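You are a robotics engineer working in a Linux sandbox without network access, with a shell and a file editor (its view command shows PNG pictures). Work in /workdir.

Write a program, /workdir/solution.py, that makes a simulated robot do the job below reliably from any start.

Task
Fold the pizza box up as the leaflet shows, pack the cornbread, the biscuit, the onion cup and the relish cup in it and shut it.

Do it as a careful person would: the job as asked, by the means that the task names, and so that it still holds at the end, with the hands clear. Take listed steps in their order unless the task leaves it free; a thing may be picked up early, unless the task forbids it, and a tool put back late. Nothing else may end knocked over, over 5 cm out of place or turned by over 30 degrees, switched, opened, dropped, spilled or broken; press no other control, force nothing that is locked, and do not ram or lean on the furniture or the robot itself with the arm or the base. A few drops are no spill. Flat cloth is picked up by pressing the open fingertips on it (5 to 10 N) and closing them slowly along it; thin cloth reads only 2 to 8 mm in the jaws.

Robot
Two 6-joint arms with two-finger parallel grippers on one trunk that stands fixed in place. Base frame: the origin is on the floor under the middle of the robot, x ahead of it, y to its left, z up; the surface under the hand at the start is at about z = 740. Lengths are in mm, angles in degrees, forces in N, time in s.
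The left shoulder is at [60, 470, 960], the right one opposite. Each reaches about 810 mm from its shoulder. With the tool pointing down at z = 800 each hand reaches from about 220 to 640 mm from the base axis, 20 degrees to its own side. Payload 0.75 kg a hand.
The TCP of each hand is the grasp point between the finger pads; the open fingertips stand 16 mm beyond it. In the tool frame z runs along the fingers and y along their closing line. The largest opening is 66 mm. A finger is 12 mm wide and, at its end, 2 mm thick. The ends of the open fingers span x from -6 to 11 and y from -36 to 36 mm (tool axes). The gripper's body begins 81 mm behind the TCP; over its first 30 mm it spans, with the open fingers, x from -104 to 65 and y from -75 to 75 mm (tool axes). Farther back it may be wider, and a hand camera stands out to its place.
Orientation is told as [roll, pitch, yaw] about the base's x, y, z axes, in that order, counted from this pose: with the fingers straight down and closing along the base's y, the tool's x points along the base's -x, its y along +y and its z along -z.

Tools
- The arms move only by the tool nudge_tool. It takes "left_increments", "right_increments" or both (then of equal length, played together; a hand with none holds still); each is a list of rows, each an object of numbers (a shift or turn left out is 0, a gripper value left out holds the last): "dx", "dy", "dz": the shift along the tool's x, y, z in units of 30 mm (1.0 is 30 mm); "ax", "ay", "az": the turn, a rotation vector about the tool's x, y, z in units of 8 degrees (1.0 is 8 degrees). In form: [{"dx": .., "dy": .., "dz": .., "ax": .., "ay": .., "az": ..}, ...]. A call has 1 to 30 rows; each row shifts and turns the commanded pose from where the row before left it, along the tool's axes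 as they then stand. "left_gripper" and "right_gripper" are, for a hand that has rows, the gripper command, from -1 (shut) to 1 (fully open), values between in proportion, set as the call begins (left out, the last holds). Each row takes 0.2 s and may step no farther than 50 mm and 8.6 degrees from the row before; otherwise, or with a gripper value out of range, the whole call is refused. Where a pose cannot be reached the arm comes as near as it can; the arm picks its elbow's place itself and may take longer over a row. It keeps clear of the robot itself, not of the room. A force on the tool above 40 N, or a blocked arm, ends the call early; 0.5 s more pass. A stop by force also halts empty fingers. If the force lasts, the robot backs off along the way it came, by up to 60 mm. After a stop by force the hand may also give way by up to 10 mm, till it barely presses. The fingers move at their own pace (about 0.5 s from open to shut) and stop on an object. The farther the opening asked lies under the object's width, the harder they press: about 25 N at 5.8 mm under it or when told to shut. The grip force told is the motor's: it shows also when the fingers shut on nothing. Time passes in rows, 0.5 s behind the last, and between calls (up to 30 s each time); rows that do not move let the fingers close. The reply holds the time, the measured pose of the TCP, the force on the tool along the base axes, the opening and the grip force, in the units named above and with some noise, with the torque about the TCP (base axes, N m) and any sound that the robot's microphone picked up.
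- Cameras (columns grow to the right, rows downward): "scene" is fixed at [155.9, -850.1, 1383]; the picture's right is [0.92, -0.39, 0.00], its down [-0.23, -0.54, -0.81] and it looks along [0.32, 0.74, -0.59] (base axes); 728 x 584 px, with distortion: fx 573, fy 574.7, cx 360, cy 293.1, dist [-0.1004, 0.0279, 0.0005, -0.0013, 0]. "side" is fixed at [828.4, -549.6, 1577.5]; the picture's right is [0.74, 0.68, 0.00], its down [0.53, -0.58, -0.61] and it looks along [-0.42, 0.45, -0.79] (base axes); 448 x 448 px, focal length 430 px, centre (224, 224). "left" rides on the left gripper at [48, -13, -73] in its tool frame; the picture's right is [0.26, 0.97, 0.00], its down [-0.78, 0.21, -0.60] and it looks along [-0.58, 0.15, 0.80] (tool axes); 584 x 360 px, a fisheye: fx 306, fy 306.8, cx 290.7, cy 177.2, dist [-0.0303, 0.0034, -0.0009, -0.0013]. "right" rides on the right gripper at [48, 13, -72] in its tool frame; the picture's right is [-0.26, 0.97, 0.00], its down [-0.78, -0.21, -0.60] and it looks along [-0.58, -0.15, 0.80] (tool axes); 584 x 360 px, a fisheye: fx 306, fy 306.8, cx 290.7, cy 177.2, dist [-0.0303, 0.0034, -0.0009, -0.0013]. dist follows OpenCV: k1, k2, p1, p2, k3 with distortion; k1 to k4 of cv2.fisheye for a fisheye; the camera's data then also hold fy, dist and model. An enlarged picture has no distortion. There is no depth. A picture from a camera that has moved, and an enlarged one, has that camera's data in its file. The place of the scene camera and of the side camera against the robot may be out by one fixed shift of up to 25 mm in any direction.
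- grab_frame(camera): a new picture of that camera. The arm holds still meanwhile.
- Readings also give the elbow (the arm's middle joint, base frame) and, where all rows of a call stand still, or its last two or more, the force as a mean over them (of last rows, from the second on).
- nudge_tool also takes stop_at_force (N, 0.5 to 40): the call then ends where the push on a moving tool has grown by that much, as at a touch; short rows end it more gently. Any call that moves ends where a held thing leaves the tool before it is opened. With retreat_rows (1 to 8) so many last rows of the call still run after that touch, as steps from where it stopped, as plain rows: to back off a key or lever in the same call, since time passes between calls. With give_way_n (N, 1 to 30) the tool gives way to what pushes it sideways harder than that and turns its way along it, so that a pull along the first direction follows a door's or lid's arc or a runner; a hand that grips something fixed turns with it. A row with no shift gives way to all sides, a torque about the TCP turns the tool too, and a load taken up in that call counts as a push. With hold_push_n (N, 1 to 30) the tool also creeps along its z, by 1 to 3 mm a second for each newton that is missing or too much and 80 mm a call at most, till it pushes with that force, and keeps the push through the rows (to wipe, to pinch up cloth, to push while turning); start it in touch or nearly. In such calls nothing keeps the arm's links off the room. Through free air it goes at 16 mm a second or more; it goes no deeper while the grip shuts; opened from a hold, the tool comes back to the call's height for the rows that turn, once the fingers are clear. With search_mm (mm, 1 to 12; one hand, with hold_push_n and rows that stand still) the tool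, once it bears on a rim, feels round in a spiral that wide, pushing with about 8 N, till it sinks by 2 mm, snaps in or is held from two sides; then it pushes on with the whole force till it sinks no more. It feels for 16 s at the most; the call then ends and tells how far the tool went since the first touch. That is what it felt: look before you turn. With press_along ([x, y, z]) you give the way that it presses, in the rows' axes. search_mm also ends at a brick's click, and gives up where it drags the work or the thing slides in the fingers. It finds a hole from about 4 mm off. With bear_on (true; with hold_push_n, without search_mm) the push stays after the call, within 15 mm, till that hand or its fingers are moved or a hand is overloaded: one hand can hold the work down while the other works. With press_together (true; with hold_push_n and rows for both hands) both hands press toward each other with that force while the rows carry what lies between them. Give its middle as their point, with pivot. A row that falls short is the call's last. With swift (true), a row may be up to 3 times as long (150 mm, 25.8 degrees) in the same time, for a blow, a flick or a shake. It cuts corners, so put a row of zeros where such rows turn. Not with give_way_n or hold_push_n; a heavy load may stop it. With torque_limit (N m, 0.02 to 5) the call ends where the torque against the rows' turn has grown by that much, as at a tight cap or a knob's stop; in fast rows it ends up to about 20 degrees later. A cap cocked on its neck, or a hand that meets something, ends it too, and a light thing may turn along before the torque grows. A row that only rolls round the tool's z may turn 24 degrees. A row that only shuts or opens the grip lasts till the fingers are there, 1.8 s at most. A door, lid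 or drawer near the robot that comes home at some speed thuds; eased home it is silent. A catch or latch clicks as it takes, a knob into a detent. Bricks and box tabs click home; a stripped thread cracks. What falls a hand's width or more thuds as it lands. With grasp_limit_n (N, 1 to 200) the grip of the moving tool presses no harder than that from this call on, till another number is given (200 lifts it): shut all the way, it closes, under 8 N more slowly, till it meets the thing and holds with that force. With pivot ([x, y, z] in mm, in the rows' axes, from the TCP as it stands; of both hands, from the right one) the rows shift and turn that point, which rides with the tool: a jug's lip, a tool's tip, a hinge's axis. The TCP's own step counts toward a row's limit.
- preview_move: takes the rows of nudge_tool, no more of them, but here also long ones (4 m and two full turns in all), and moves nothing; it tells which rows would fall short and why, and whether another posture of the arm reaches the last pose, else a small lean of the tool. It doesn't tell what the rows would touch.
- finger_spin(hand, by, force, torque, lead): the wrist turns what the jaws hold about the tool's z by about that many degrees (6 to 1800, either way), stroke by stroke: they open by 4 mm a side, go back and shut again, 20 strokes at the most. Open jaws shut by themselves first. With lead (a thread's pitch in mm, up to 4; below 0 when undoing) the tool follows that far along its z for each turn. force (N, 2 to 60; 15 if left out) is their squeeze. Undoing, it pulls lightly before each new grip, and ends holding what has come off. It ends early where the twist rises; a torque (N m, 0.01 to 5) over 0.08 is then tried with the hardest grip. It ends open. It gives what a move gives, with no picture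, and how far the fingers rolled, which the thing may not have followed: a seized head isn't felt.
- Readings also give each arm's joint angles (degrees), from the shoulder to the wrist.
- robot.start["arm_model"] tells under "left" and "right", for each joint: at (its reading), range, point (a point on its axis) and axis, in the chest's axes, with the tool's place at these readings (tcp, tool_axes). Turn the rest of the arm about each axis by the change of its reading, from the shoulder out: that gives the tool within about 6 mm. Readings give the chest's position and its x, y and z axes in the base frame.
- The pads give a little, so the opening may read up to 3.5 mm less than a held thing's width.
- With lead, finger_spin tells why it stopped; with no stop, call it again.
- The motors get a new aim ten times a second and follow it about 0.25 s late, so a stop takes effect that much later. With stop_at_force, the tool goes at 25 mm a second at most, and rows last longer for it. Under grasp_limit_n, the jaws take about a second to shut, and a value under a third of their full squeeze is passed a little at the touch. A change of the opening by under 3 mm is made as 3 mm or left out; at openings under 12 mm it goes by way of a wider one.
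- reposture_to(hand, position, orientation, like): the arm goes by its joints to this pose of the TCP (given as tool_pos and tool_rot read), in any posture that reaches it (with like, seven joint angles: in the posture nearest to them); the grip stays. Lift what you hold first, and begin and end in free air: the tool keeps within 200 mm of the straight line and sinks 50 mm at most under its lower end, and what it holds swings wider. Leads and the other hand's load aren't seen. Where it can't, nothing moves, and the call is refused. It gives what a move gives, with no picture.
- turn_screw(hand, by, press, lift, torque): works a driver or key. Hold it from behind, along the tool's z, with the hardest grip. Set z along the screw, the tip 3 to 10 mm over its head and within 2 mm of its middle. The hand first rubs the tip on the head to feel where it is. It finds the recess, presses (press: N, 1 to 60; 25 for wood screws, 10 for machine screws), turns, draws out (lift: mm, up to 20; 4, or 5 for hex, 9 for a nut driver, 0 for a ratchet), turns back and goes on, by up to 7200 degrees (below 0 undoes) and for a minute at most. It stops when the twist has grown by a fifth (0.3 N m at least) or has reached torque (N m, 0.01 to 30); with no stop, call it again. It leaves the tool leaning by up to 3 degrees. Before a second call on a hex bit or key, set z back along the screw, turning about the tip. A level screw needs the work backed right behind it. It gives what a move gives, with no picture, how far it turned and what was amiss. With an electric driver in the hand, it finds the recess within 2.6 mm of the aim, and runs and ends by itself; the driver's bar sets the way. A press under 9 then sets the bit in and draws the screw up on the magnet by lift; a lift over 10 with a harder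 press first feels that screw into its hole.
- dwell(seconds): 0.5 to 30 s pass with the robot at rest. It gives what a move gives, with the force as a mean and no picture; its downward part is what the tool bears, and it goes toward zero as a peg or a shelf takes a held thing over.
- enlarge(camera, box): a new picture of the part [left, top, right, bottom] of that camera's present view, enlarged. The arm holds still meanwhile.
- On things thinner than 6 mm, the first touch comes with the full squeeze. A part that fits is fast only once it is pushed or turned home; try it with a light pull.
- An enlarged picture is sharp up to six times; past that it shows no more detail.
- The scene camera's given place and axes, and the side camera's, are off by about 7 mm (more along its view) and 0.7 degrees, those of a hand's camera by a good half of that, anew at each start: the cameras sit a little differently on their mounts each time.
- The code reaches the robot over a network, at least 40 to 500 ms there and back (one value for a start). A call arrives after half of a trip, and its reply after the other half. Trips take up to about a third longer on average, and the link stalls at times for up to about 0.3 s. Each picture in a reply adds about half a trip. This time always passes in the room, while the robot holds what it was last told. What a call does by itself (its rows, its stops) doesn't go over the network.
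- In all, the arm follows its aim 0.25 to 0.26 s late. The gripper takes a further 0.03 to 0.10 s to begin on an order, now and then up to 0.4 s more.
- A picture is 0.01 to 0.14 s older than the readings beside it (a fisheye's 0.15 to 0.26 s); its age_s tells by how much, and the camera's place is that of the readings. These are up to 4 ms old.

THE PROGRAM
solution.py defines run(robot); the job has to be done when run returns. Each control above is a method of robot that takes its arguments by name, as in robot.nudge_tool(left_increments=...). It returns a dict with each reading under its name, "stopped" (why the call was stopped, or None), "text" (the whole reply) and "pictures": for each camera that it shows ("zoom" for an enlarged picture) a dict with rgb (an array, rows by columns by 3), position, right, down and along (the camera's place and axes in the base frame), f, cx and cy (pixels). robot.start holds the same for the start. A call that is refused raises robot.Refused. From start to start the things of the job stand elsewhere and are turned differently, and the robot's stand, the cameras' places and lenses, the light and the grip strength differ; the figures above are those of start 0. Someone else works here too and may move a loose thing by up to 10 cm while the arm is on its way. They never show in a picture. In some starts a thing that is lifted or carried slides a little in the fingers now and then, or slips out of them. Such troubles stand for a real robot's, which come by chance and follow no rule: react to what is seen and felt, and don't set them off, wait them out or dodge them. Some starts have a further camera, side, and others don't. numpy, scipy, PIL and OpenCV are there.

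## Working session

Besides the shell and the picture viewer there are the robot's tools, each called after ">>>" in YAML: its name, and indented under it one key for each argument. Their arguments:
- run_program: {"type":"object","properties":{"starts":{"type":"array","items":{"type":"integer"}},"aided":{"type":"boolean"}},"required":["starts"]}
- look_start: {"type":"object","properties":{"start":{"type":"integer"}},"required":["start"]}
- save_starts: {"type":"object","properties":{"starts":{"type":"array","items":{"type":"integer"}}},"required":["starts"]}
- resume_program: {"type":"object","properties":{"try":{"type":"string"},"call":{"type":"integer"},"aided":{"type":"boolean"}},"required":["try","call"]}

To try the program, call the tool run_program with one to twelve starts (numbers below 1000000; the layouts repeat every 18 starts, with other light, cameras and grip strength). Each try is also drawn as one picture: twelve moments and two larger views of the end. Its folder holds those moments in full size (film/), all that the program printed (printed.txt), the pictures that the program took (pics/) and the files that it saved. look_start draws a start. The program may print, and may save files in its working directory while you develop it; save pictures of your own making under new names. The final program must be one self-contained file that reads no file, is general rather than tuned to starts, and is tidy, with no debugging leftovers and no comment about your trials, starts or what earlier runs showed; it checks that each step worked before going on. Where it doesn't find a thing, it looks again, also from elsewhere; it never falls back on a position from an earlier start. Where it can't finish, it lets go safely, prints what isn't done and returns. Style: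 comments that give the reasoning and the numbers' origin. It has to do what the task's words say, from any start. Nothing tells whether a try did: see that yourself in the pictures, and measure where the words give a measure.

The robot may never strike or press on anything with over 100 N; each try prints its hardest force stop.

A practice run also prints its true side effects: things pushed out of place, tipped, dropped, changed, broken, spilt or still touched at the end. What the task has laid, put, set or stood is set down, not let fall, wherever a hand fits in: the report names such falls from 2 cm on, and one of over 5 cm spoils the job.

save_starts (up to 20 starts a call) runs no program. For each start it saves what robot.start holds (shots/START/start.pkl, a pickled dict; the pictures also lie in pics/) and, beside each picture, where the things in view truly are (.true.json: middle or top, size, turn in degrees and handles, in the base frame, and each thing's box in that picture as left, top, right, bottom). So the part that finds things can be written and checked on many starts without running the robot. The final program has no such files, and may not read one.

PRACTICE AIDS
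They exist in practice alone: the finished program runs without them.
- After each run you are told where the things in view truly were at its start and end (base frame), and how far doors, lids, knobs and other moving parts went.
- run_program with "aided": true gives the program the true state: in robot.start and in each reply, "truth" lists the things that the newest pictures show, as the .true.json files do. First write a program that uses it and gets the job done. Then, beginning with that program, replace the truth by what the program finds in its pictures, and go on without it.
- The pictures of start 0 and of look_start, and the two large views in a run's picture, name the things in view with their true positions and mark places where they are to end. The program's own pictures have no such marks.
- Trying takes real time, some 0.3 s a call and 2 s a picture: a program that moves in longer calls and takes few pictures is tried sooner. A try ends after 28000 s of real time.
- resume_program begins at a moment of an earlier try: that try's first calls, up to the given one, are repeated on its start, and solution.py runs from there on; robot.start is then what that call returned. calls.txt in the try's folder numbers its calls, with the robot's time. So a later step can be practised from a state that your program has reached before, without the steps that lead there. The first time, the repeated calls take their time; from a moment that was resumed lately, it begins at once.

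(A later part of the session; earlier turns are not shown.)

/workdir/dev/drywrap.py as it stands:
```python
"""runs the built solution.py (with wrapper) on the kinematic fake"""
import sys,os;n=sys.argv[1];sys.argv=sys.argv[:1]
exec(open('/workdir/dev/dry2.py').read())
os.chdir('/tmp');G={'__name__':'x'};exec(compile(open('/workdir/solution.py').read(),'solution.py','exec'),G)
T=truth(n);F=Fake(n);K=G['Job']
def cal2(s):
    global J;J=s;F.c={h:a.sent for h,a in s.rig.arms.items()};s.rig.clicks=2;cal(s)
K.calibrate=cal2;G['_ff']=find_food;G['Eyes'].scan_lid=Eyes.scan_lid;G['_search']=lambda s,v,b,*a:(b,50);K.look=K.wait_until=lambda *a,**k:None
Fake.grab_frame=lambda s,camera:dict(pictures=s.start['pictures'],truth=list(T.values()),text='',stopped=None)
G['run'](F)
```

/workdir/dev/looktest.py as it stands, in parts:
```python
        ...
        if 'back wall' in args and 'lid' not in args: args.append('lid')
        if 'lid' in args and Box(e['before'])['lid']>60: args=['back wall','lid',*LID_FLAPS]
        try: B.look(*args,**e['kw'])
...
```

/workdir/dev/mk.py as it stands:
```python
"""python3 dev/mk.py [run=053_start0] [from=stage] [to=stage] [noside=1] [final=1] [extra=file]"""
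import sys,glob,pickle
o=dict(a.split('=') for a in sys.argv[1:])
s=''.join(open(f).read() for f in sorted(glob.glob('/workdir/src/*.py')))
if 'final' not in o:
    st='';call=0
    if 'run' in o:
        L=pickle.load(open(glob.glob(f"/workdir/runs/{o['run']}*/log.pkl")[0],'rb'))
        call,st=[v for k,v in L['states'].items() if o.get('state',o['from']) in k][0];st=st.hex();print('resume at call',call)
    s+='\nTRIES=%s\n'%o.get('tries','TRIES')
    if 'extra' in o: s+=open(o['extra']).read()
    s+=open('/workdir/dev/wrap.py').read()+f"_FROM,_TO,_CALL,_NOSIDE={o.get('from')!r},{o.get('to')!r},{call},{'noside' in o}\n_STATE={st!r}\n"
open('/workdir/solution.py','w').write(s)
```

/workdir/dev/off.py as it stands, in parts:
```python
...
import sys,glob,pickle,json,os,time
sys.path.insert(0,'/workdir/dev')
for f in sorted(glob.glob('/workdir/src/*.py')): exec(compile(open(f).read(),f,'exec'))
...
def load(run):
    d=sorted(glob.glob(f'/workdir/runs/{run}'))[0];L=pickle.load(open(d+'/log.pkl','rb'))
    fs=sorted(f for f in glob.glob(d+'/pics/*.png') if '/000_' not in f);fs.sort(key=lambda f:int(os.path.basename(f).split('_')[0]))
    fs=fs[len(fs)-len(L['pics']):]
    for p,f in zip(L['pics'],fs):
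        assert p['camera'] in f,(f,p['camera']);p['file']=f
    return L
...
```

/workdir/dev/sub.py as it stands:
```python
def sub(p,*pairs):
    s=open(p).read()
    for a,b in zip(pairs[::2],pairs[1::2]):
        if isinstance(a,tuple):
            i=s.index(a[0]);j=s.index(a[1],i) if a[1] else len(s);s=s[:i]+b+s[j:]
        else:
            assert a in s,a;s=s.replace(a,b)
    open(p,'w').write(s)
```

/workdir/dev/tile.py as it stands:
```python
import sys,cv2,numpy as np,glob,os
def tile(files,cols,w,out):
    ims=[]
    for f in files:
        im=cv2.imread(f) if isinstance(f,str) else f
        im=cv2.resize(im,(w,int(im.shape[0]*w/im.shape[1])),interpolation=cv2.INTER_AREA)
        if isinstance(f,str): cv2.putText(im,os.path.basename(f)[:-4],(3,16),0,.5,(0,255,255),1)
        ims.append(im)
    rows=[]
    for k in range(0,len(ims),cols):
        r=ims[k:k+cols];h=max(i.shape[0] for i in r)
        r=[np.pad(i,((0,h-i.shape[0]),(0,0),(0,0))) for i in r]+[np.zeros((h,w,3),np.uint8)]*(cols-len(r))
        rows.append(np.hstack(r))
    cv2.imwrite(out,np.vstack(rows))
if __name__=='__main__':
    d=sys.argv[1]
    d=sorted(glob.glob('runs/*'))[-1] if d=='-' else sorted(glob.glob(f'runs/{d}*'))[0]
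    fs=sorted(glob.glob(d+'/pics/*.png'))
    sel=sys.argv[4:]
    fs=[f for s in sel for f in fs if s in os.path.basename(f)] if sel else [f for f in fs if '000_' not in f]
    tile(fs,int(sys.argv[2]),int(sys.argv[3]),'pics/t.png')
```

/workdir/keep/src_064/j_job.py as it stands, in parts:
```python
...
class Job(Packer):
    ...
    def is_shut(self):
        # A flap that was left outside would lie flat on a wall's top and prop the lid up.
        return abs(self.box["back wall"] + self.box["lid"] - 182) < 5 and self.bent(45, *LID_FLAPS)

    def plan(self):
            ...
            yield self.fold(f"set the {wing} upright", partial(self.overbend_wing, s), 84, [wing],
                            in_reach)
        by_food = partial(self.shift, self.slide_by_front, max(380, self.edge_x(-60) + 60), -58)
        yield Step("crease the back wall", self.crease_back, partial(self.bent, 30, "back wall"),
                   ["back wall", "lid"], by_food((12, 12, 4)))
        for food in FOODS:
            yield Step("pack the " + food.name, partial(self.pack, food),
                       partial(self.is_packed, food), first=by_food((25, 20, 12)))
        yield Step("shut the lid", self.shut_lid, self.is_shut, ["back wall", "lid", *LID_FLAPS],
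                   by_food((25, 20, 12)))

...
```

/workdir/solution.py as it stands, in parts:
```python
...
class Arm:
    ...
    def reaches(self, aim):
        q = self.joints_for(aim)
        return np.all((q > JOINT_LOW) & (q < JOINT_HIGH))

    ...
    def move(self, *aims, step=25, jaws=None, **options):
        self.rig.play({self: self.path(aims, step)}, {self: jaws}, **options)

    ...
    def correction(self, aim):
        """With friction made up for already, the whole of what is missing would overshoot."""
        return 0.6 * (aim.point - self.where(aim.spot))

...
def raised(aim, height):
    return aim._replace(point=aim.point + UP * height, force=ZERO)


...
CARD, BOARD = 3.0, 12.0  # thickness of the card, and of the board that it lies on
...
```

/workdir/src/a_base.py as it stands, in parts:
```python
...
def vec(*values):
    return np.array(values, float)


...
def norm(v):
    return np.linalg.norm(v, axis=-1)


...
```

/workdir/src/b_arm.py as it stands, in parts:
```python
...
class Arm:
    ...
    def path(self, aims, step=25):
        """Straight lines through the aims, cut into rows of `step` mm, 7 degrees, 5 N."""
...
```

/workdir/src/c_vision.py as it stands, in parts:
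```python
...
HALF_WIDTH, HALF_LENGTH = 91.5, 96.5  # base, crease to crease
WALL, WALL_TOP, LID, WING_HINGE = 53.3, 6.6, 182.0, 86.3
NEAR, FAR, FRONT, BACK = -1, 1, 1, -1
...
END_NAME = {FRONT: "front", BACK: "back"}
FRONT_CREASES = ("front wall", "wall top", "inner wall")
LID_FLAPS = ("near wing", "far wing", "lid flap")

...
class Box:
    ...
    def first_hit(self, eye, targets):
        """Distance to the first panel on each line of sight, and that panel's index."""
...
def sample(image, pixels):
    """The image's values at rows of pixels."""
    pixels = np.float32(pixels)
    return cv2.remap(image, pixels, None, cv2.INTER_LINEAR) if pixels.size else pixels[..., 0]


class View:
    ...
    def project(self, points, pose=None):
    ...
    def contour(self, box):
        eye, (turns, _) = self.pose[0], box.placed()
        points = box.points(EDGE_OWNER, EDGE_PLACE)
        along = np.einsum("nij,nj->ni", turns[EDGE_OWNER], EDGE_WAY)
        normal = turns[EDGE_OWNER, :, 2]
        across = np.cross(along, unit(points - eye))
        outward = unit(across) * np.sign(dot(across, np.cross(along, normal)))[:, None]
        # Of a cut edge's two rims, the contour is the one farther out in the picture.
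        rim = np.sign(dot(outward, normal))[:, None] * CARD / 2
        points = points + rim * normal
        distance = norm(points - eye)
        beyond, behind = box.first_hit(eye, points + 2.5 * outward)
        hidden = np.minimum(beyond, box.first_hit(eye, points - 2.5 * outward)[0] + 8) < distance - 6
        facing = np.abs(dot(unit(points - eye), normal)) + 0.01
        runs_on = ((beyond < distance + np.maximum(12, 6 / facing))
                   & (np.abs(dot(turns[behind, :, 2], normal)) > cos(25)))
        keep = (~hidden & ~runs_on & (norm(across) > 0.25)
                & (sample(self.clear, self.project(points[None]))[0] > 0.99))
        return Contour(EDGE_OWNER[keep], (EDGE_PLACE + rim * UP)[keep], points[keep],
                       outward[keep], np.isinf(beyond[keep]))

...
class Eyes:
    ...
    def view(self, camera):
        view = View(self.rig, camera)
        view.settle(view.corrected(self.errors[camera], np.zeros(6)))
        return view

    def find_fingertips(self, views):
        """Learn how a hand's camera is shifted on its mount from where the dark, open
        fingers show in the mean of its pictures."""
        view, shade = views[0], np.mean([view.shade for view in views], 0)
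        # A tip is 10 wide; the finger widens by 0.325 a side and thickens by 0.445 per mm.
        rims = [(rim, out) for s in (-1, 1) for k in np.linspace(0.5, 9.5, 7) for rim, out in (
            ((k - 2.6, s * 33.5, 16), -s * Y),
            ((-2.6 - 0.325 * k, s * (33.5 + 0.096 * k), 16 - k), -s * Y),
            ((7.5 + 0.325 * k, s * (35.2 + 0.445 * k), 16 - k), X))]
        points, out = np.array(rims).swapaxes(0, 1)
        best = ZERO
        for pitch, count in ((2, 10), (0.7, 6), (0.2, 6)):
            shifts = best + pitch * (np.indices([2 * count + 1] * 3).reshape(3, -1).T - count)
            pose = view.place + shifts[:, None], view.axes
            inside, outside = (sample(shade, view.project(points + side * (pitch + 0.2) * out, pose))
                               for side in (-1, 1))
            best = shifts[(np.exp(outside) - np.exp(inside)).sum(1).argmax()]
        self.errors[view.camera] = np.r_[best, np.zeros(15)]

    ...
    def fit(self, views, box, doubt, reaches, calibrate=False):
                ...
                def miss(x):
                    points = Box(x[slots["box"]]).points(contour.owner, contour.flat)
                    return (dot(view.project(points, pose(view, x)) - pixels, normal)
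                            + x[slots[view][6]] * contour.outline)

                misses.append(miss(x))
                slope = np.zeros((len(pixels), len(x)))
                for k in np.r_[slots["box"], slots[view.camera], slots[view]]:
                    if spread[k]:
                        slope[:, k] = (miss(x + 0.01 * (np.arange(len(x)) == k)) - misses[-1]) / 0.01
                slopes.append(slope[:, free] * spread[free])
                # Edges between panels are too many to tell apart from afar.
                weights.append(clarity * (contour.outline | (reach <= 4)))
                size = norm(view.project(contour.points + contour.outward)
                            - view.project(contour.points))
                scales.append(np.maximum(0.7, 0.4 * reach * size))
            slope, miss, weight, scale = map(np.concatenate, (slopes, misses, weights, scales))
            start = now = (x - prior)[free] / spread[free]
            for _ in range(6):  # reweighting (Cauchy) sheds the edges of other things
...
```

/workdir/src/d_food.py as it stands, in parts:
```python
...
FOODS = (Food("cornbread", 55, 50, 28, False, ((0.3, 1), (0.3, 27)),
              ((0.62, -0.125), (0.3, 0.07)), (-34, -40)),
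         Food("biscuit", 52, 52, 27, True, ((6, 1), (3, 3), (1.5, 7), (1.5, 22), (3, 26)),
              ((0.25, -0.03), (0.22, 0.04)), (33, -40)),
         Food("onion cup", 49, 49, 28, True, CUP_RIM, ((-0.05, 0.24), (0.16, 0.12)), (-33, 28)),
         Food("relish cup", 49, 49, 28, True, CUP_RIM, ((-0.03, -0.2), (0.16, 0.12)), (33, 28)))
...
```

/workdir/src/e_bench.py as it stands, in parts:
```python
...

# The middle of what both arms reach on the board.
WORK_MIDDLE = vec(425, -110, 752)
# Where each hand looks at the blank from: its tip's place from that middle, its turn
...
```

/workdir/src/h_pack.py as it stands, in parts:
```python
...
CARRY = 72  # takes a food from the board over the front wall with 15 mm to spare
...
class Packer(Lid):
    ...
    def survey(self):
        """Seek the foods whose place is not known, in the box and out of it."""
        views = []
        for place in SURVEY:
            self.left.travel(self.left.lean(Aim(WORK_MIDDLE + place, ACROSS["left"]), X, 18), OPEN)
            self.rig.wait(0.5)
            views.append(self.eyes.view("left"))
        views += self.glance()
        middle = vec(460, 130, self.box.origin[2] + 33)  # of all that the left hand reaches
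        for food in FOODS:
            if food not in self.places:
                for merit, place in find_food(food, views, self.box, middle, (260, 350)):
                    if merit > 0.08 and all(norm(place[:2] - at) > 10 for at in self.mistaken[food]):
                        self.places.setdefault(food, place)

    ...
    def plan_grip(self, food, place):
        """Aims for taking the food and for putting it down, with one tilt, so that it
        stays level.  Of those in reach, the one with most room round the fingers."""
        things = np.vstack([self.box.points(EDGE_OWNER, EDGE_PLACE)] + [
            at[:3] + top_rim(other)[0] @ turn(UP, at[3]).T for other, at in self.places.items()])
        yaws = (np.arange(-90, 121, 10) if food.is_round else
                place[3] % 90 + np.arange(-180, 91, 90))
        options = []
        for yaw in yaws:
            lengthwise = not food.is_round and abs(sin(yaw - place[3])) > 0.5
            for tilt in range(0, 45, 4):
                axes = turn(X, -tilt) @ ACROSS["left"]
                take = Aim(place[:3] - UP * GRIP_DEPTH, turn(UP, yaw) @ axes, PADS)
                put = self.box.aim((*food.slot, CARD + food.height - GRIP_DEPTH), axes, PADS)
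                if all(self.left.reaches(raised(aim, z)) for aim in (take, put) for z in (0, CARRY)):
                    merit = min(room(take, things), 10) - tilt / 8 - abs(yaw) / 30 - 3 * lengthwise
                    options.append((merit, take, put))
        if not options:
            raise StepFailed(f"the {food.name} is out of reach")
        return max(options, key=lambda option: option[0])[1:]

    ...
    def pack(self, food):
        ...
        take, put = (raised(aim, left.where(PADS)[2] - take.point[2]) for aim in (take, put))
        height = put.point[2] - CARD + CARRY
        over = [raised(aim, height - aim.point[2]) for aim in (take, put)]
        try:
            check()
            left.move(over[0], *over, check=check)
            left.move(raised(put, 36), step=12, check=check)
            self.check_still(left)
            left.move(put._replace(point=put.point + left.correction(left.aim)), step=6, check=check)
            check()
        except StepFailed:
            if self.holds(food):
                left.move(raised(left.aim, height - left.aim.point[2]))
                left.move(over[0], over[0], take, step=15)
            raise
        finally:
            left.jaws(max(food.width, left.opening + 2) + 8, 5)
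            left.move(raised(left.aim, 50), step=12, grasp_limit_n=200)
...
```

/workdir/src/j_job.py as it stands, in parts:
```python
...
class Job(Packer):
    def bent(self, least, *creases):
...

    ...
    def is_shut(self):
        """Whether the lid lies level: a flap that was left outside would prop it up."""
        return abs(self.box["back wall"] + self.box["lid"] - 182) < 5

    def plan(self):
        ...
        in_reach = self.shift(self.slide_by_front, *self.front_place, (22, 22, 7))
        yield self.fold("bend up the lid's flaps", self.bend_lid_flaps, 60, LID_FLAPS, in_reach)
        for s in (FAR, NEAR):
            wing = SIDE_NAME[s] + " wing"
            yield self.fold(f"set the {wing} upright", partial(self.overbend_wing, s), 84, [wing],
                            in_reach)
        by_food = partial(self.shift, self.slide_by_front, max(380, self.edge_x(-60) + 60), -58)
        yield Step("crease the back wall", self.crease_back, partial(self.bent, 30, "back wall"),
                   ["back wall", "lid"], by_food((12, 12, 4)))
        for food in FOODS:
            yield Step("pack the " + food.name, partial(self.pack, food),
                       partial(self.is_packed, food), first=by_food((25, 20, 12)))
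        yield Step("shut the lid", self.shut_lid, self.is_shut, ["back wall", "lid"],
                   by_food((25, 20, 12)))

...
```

```bash
cd /workdir; cat > /tmp/e.py <<'EOF'
import sys; sys.path.insert(0,'/workdir/dev')
from sub import sub
sub('src/j_job.py',
'''        # A flap that was left outside would lie flat on a wall's top and prop the lid up.
        return abs(self.box["back wall"] + self.box["lid"] - 182) < 5 and self.bent(45, *LID_FLAPS)
''','''        """Whether the lid lies level: a flap that was left outside would prop it up."""
        return abs(self.box["back wall"] + self.box["lid"] - 182) < 5
''',
'''["back wall", "lid", *LID_FLAPS],
''','''["back wall", "lid"],
''')
EOF
python3 /tmp/e.py
cat > /tmp/cr.py <<'EOF'
exec(open('/workdir/dev/off.py').read())
R={}
for d in sorted(glob.glob('/workdir/runs/06[34]*')):
    L=pickle.load(open(d+'/log.pkl','rb'));C=L['calls'];byn={c['n']:i for i,c in enumerate(C)}
    for s in L.get('stills',[]):
        i=byn.get(s['n']+1)
        if i and 'pack' in [l[0] for l in C[i]['line']]:
            def rel(c):
                t=min([t for t in c['truth'] or [] if t['name'] in [f.name for f in FOODS]],key=lambda t:norm(vec(*t['centre'])-c['at']['left']));return t['name'],t['centre'][2]-c['at']['left'][2],t['tilt']
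            a,b=rel(C[i-3]),rel(C[i-1])
            if a[0]==b[0]: R.setdefault(a[0],[]).append((a[1],b[1]-a[1],b[2]))
for k,v in R.items():
    v=np.array(v);print(k);print(' centre-pads',v[:,0].round());print(' slide',v[:,1].round());print(' tilt',v[:,2])
EOF
python3 /tmp/cr.py
```

```text
cornbread
 centre-pads [-5. -4. -2.  0. -3. -5. -3. -2.  3. -4. -4. -2. -1. -2. -3.]
 slide [-1. -1. -1.  1. -1.  0. -1. -0.  1.  1. -1. -1. -1. -7. -9.]
 tilt [ 0.  0.  0.  1.  0.  1.  1.  8. 14.  0.  8.  1.  1.  1.  0.]
biscuit
 centre-pads [-6. -3. -7. -3. -4. -4. -4. -2. -5. -5. -3. -4. -5. -3. -5.]
 slide [-1. -1. -1.  0. -2.  0. -1.  0. -0.  1. -1. -0. -0. -1. -2.]
 tilt [ 0.  1. 14.  8.  0.  0.  1.  0.  0.  1.  0.  1.  0.  0.  0.]
onion cup
 centre-pads [-4. -2.  3. -0.  1. -3.  1. -2. -3. -5. -4. -5. -7. -2. -3.]
 slide [ 2. -1. -1.  1. -1. -0. -2.  1.  1.  1. -1. -1. -1. -2. -2.]
 tilt [ 0.  0.  0.  0.  9.  1.  0.  0.  0.  0.  9.  0.  0. 12.  0.]
relish cup
 centre-pads [-9.  1. -5.  2.  4.  2.  3. -7.  0. -1. -5. -4. -5. -1. -3.]
 slide [ 1. -0. -2.  1. -1. -0. -2.  1.  0. -0. -2.  0. -1. -1. -2.]
 tilt [ 0. 13.  0.  0.  0.  0.  1.  0.  0.  0.  0. 10.  0.  0.  9.]
```

```bash
cd /workdir; cat dev/jumps.py; for r in 058 063 064; do python3 dev/jumps.py $r | cut -c1-170; done; for d in runs/06[34]*; do ls $d/pics | grep -c side; done | tr '\n' ' '; du -sh runs; df -h /workdir | tail -1
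```

```text
"""things that jumped while both hands were clear"""
exec(open('/workdir/dev/off.py').read())
for d in sorted(f for g in sys.argv[1:] for f in glob.glob(f'/workdir/runs/{g}*/log.pkl')):
    L=pickle.load(open(d,'rb'));last={};pc=None
    for c in L.get('calls',[]):
        for t in c.get('truth') or []:
            n=t['name']
            if n in('pizza box','cornbread','biscuit','onion cup','relish cup','sheet pan'):
                p=np.array(t['centre'],float)
                if n in last and norm(p-last[n][0])>12 and 'line' in c and c['line'][-1][0] not in ('pack','slide_blank','roll','take_front_flap','slide_box','bend_lid_flaps','crease_back'):
                    print(d.split('/')[-2],n,last[n][1],c['n'],'t%.0f'%c['clock'],c['line'][-1][0],last[n][0],p,t['yaw']-last[n][2],{h:(np.int32(pc['at'][h]-last[n][0]),np.int32(c['at'][h]-last[n][0])) for h in c['moved']})
                last[n]=p,c['n'],t['yaw']
        pc=c
058_start1 pizza box 362 363 t719 stand_back [ 382. -113.  753.] [ 381. -111.  831.] 360.0 {'left': (array([-29,  88,  20], dtype=int32), array([-30,  88, 101], dtype=int
058_start1 pizza box 363 364 t723 stand_back [ 381. -111.  831.] [ 380. -109.  753.] 0.0 {'left': (array([-29,  86,  23], dtype=int32), array([-11, 232, 159], dtype=int32
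058_start11 pizza box 380 381 t789 stand_back [ 379. -111.  754.] [ 378. -109.  834.] 0.0 {'left': (array([-23,  88,  23], dtype=int32), array([-23,  89, 106], dtype=int3
058_start11 pizza box 381 382 t794 stand_back [ 378. -109.  834.] [ 376. -108.  753.] 358.0 {'left': (array([-22,  87,  26], dtype=int32), array([ -9, 235, 158], dtype=in
058_start12 pizza box 377 378 t741 stand_back [ 385. -117.  753.] [ 381. -117.  831.] 359.0 {'left': (array([-24,  92,  20], dtype=int32), array([-27,  92, 101], dtype=in
058_start12 pizza box 378 379 t745 stand_back [ 381. -117.  831.] [ 380. -115.  753.] 0.0 {'left': (array([-23,  92,  23], dtype=int32), array([-11, 236, 158], dtype=int3
058_start15 pizza box 375 376 t887 stand_back [ 383. -111.  753.] [ 382. -108.  833.] 0.0 {'left': (array([-24,  91,  21], dtype=int32), array([-25,  92, 105], dtype=int3
058_start15 pizza box 376 377 t892 stand_back [ 382. -108.  833.] [ 382. -108.  753.] -1.0 {'left': (array([-24,  89,  25], dtype=int32), array([-12, 233, 158], dtype=int
058_start4 pizza box 88 89 t157 stand_back [ 400. -207.  753.] [ 356. -218.  753.] -6.0 {'left': (array([ -4, 185,   5], dtype=int32), array([-16, 175, 105], dtype=int32)
058_start4 pizza box 451 452 t945 stand_back [ 390. -125.  753.] [ 388. -125.  831.] 0.0 {'left': (array([-19,  98,  20], dtype=int32), array([-20,  99, 102], dtype=int32
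058_start4 pizza box 452 453 t949 stand_back [ 388. -125.  831.] [ 388. -125.  753.] 0.0 {'left': (array([-18,  99,  24], dtype=int32), array([-18, 244, 157], dtype=int32
058_start7 pizza box 378 379 t755 stand_back [ 384. -120.  753.] [ 380. -118.  829.] 0.0 {'left': (array([-27,  98,  19], dtype=int32), array([-29,  99,  99], dtype=int32
058_start7 pizza box 379 380 t760 stand_back [ 380. -118.  829.] [ 380. -118.  753.] 0.0 {'left': (array([-25,  97,  23], dtype=int32), array([ -9, 241, 157], dtype=int32
063_start10 pizza box 504 505 t1026 slide_by_front [ 383. -120.  754.] [377. -60. 753.] 0.0 {'left': (array([-23,  93,  19], dtype=int32), array([-29, 153,  18], dtype=in
063_start2 pizza box 504 505 t962 slide_by_front [ 378. -120.  754.] [374. -60. 754.] 0.0 {'left': (array([-21,  91,  17], dtype=int32), array([-25, 152,  17], dtype=int3
063_start3 pizza box 520 521 t910 slide_by_front [ 384. -120.  754.] [375. -58. 753.] 1.0 {'left': (array([-22,  91,  21], dtype=int32), array([-33, 153,  21], dtype=int3
063_start3 onion cup 710 711 t1189 reach_for [491. 176. 766.] [477. 129. 766.] 0.0 {'left': (array([ 2, -2, 83], dtype=int32), array([ 2, -2, 40], dtype=int32))}
063_start3 onion cup 711 712 t1190 find_again [477. 129. 766.] [463.  81. 766.] 1.0 {}
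063_start8 pizza box 569 570 t998 slide_by_front [ 385. -128.  754.] [376. -64. 753.] 0.0 {'left': (array([-22,  95,  20], dtype=int32), array([-32, 159,  20], dtype=int3
063_start9 pizza box 529 530 t1032 slide_by_front [ 394. -123.  754.] [379. -57. 753.] -1.0 {'left': (array([-28,  91,  20], dtype=int32), array([-40, 157,  20], dtype=in
064_start18 pizza box 503 504 t1005 slide_by_front [ 383. -130.  754.] [378. -62. 754.] -1.0 {'left': (array([-24,  95,  17], dtype=int32), array([-28, 163,  18], dtype=i
064_start22 pizza box 98 99 t146 stand_back [ 400. -208.  753.] [ 345. -220.  754.] -9.0 {'right': (array([ -13, -114,  107], dtype=int32), array([ -28, -235,  238], dtyp
064_start22 pizza box 556 557 t1006 slide_by_front [ 398. -132.  754.] [383. -66. 753.] 360.0 {'left': (array([-22,  98,  21], dtype=int32), array([-35, 164,  20], dtype=
064_start23 pizza box 506 507 t942 slide_by_front [ 393. -119.  754.] [386. -64. 754.] 1.0 {'left': (array([-18,  98,  24], dtype=int32), array([-30, 153,  24], dtype=int
064_start24 pizza box 504 505 t924 slide_by_front [ 385. -127.  754.] [377. -60. 753.] 0.0 {'left': (array([-22,  92,  19], dtype=int32), array([-31, 158,  18], dtype=int
064_start24 biscuit 615 616 t1123 reach_for [415. 162. 774.] [365. 206. 769.] 15.0 {'left': (array([ 2,  0, 80], dtype=int32), array([ 1,  0, 38], dtype=int32))}
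064_start29 pizza box 507 508 t920 slide_by_front [ 385. -114.  753.] [383. -57. 754.] -1.0 {'left': (array([-20,  88,  24], dtype=int32), array([-22, 145,  25], dtype=in
064_start30 pizza box 507 508 t935 slide_by_front [ 386. -128.  753.] [377. -59. 753.] -1.0 {'left': (array([-26,  92,  19], dtype=int32), array([-34, 161,  19], dtype=in
064_start31 pizza box 492 493 t911 slide_by_front [ 382. -121.  754.] [374. -54. 753.] -1.0 {'left': (array([-20,  88,  17], dtype=int32), array([-25, 156,  17], dtype=in
064_start32 pizza box 505 506 t941 slide_by_front [ 384. -116.  754.] [379. -58. 753.] 1.0 {'left': (array([-24,  93,  19], dtype=int32), array([-30, 150,  19], dtype=int
064_start34 pizza box 521 522 t928 slide_by_front [ 382. -125.  754.] [377. -59. 753.] 1.0 {'left': (array([-24,  92,  18], dtype=int32), array([-28, 157,  18], dtype=int
064_start35 pizza box 507 508 t938 slide_by_front [ 389. -132.  754.] [379. -63. 753.] -1.0 {'left': (array([-26,  94,  19], dtype=int32), array([-34, 164,  19], dtype=in
122 122 136 22 136 128 122 132 122 124 122 122 118 134 124 128 3.1G	runs
/dev/vda        252G  4.6G   77G   6% /
```

```bash
cd /workdir
cat > /tmp/e.py <<'EOF'
import sys; sys.path.insert(0,'/workdir/dev')
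from sub import sub
sub('src/e_bench.py',
'''# The middle of what both arms reach on the board.
WORK_MIDDLE = vec(425, -110, 752)''','''# The middle of what both arms reach on the board; the table under it is at 740.
WORK_MIDDLE = vec(425, -110, 740 + BOARD)''')
EOF
python3 /tmp/e.py; python3 dev/mk.py final=1; cat > dev/lint.py <<'EOF'
import ast,re
s=open('/workdir/solution.py').read();t=ast.parse(s)
names={n.name for n in ast.walk(t) if isinstance(n,(ast.FunctionDef,ast.ClassDef))}|{n.id for n in ast.walk(t) if isinstance(n,ast.Name) and isinstance(n.ctx,ast.Store)}|{n.attr for n in ast.walk(t) if isinstance(n,ast.Attribute) and isinstance(n.ctx,ast.Store)}
print('once:',[n for n in names if len(re.findall(r'\b%s\b'%n,s))<2])
for f in ast.walk(t):
    if isinstance(f,ast.FunctionDef):
        st={n.id for n in ast.walk(f) if isinstance(n,ast.Name) and isinstance(n.ctx,ast.Store)}|{a.arg for a in f.args.args};ld={n.id for n in ast.walk(f) if isinstance(n,ast.Name) and isinstance(n.ctx,ast.Load)}
        if st-ld-{'_'}: print('unused in',f.name,st-ld-{'_'})
print('long:',[i+1 for i,l in enumerate(s.split('\n')) if len(l)>100],'lines',s.count('\n'))
EOF
python3 dev/lint.py; python3 dev/drywrap.py 6 2>&1 | grep -v '^$' | cut -c1-200 | tail -4
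```

```text
once: ['LID', '__setitem__', 'FRONT_CREASES', '__getitem__']
unused in find_board_edge {'self'}
unused in search {'self'}
unused in agreement {'self'}
long: [619, 702, 795, 1593, 1622, 1675] lines 1803
Trouble (pack the cornbread): the box has been moved
Trouble (pack the cornbread): the box has been moved
Trouble (pack the cornbread): the cornbread is not where it was
Gave up: could not pack the cornbread.  Not done: pack the cornbread; pack the biscuit; pack the onion cup; pack the relish cup; shut the lid
```

```bash
cd /workdir; cat > /tmp/e.py <<'EOF'
import sys; sys.path.insert(0,'/workdir/dev')
from sub import sub
sub('src/c_vision.py',
'WALL, WALL_TOP, LID, WING_HINGE = 53.3, 6.6, 182.0, 86.3','WALL, WALL_TOP, WING_HINGE = 53.3, 6.6, 86.3',
'FRONT_CREASES = ("front wall", "wall top", "inner wall")\n','',
'''        hidden = np.minimum(beyond, box.first_hit(eye, points - 2.5 * outward)[0] + 8) < distance - 6
''','''        within, _ = box.first_hit(eye, points - 2.5 * outward)
        hidden = np.minimum(beyond, within + 8) < distance - 6
''',
'''            inside, outside = (sample(shade, view.project(points + side * (pitch + 0.2) * out, pose))
                               for side in (-1, 1))
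''','''            inside, outside = (sample(shade, view.project(points + margin * out, pose))
                               for margin in (-pitch - 0.2, pitch + 0.2))
''',
'''                        slope[:, k] = (miss(x + 0.01 * (np.arange(len(x)) == k)) - misses[-1]) / 0.01
''','''                        nudged = x + 0.01 * (np.arange(len(x)) == k)
                        slope[:, k] = (miss(nudged) - misses[-1]) / 0.01
''')
sub('src/h_pack.py',
'''                    if merit > 0.08 and all(norm(place[:2] - at) > 10 for at in self.mistaken[food]):
''','''                    ruled_out = any(norm(place[:2] - at) < 10 for at in self.mistaken[food])
                    if merit > 0.08 and not ruled_out:
''',
'''                if all(self.left.reaches(raised(aim, z)) for aim in (take, put) for z in (0, CARRY)):
''','''                if all(map(self.left.reaches, (take, put, raised(take, CARRY), raised(put, CARRY)))):
''',
'''            left.move(put._replace(point=put.point + left.correction(left.aim)), step=6, check=check)
''','''            down = put._replace(point=put.point + left.correction(left.aim))
            left.move(down, step=6, check=check)
''',
'''                if all(map(self.left.reaches, (take, put, raised(take, CARRY), raised(put, CARRY)))):
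''','''                way = take, raised(take, CARRY), raised(put, CARRY), put
                if all(map(self.left.reaches, way)):
''')
sub('dev/drywrap.py',"G['_ff']=find_food;","G['_ff' if '_ff' in G else 'find_food']=find_food;G['Eyes'].search=lambda s,v,b,*a:(b,50);")
EOF
python3 /tmp/e.py; python3 dev/mk.py final=1; python3 dev/lint.py; python3 dev/drywrap.py 6 2>&1 | grep -v '^$' | cut -c1-200 | tail -4;  python3 dev/looktest.py '064_start32' 'back wall'
```

```text
once: ['__setitem__', '__getitem__']
unused in find_board_edge {'self'}
unused in search {'self'}
unused in agreement {'self'}
long: [] lines 1807
   150 [('fold_ear', 1214)] {'CLOSE': 9}
The box is folded, packed and shut.
064_start32 563 m0.77 [379.8 -50.3  -0.3] [379.0, -52.0] bw=37/39 l=13/10 5.9s
064_start32 749 m0.80 [381.9 -53.6   0.4] [382.0, -53.0] bw=89/88 l=92/93 lf=116/86 nw=42/93 fwg=115/95 7.8s
064_start32 780 m0.78 [381.4 -52.9   0.4] [381.0, -53.0] bw=90/88 l=91/94 lf=93/86 nw=43/-1 fwg=117/95 8.0s
064_start32 811 m0.79 [380.9 -52.2   0.4] [381.0, -53.0] bw=89/88 l=93/94 lf=70/86 nw=42/-1 fwg=113/95 7.7s
064_start32 839 m0.79 [380.2 -53.1   0.4] [] bw=90/88 l=91/94 lf=67/86 nw=44/-1 fwg=116/95 8.0s
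```

```bash
cd /workdir; sed -i "s/args=\['back wall','lid',\*LID_FLAPS\]/args=['back wall','lid']/" dev/looktest.py; export OMP_NUM_THREADS=1; python3 dev/looktest.py '064*' 'lid flap' > /tmp/a.txt & python3 dev/looktest.py '06[34]*' 'lid flap' noside > /tmp/b.txt; wait; cat /tmp/a.txt /tmp/b.txt | sed 's/\[.*\]//' | cut -c10- | paste - - -
```

```text
18 424 m0.77  lf=77/79 nw=73/74 fwg=74/75 3.0s	18 741 m0.81  bw=87/88 l=94/93 6.2s	22 477 m0.80  lf=75/78 nw=74/75 fwg=74/74 2.7s
22 794 m0.81  bw=86/88 l=95/94 6.1s	23 427 m0.74  lf=75/78 nw=73/74 fwg=74/74 2.9s	23 744 m0.76  bw=88/88 l=95/94 6.5s
24 425 m0.75  lf=77/80 nw=75/74 fwg=74/74 2.9s	24 752 m0.74  bw=92/88 l=87/92 6.5s	29 428 m0.77  lf=77/79 nw=75/74 fwg=73/74 2.9s
29 742 m0.84  bw=87/88 l=94/94 6.4s	30 428 m0.80  lf=76/79 nw=72/74 fwg=74/74 2.8s	30 747 m0.84  bw=88/88 l=94/94 6.0s
31 413 m0.81  lf=76/79 nw=76/74 fwg=74/74 2.5s	31 738 m0.84  bw=88/88 l=93/93 5.5s	32 426 m0.81  lf=77/79 nw=77/75 fwg=74/74 2.5s
32 749 m0.81  bw=89/88 l=92/93 5.6s	32 780 m0.80  bw=89/88 l=93/94 fwg=114/95 5.5s	32 811 m0.80  bw=89/88 l=93/94 fwg=117/95 5.4s
32 839 m0.79  bw=90/88 l=91/94 fwg=113/95 5.9s	34 442 m0.78  lf=76/78 nw=74/74 fwg=73/74 2.8s	34 764 m0.83  bw=87/88 l=94/94 6.4s
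35 428 m0.79  lf=76/79 nw=75/75 fwg=74/74 2.9s	35 791 m0.83  bw=89/88 l=92/93 5.9s	10 425 m0.76  lf=76/79 nw=77/75 fwg=75/74 2.3s
10 752 m0.81  bw=87/88 l=94/93 5.2s	2 425 m0.72  lf=76/79 nw=66/74 fwg=75/75 1.9s	2 750 m0.79  bw=88/88 l=94/93 4.8s
3 441 m0.75  lf=76/79 nw=71/74 fwg=74/74 2.3s	3 810 m0.77  bw=88/88 l=94/93 5.4s	8 490 m0.74  lf=69/79 nw=71/75 fwg=74/74 2.4s
8 802 m0.84  bw=87/88 l=94/93 5.2s	9 450 m0.80  lf=76/80 nw=75/75 fwg=75/74 2.3s	9 763 m0.80  bw=91/88 l=88/92 4.8s
18 424 m0.72  lf=76/79 nw=75/74 fwg=74/75 2.1s	18 741 m0.75  bw=86/88 l=95/93 4.5s	22 477 m0.80  lf=75/78 nw=74/75 fwg=74/74 2.0s
22 794 m0.81  bw=86/88 l=96/94 4.5s	23 427 m0.75  lf=75/78 nw=75/74 fwg=74/74 2.1s	23 744 m0.77  bw=86/88 l=96/94 4.5s
24 425 m0.73  lf=76/80 nw=76/74 fwg=74/74 1.9s	24 752 m0.61  bw=96/88 l=84/92 8.9s	29 428 m0.78  lf=77/79 nw=76/74 fwg=73/74 1.9s
29 742 m0.83  bw=88/88 l=94/94 4.2s	30 428 m0.77  lf=75/79 nw=75/74 fwg=74/74 1.8s	30 747 m0.82  bw=88/88 l=94/94 4.3s
31 413 m0.81  lf=76/79 nw=77/74 fwg=74/74 1.8s	31 738 m0.75  bw=92/88 l=87/93 4.3s	32 426 m0.79  lf=77/79 nw=77/75 fwg=74/74 2.1s
32 749 m0.83  bw=88/88 l=93/93 4.5s	32 780 m0.79  bw=88/88 l=94/94 fwg=114/95 4.5s	32 811 m0.78  bw=90/88 l=91/94 fwg=117/95 4.6s
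32 839 m0.82  bw=88/88 l=93/94 fwg=113/95 4.3s	34 442 m0.74  lf=76/78 nw=74/74 fwg=73/74 2.1s	34 764 m0.81  bw=87/88 l=95/94 4.5s
35 428 m0.75  lf=76/79 nw=76/75 fwg=74/74 1.9s	35 791 m0.81  bw=87/88 l=94/93 4.2s	
```

```bash
cd /workdir; cp solution.py keep/solution_v1.py
```

```text
(no output)
```

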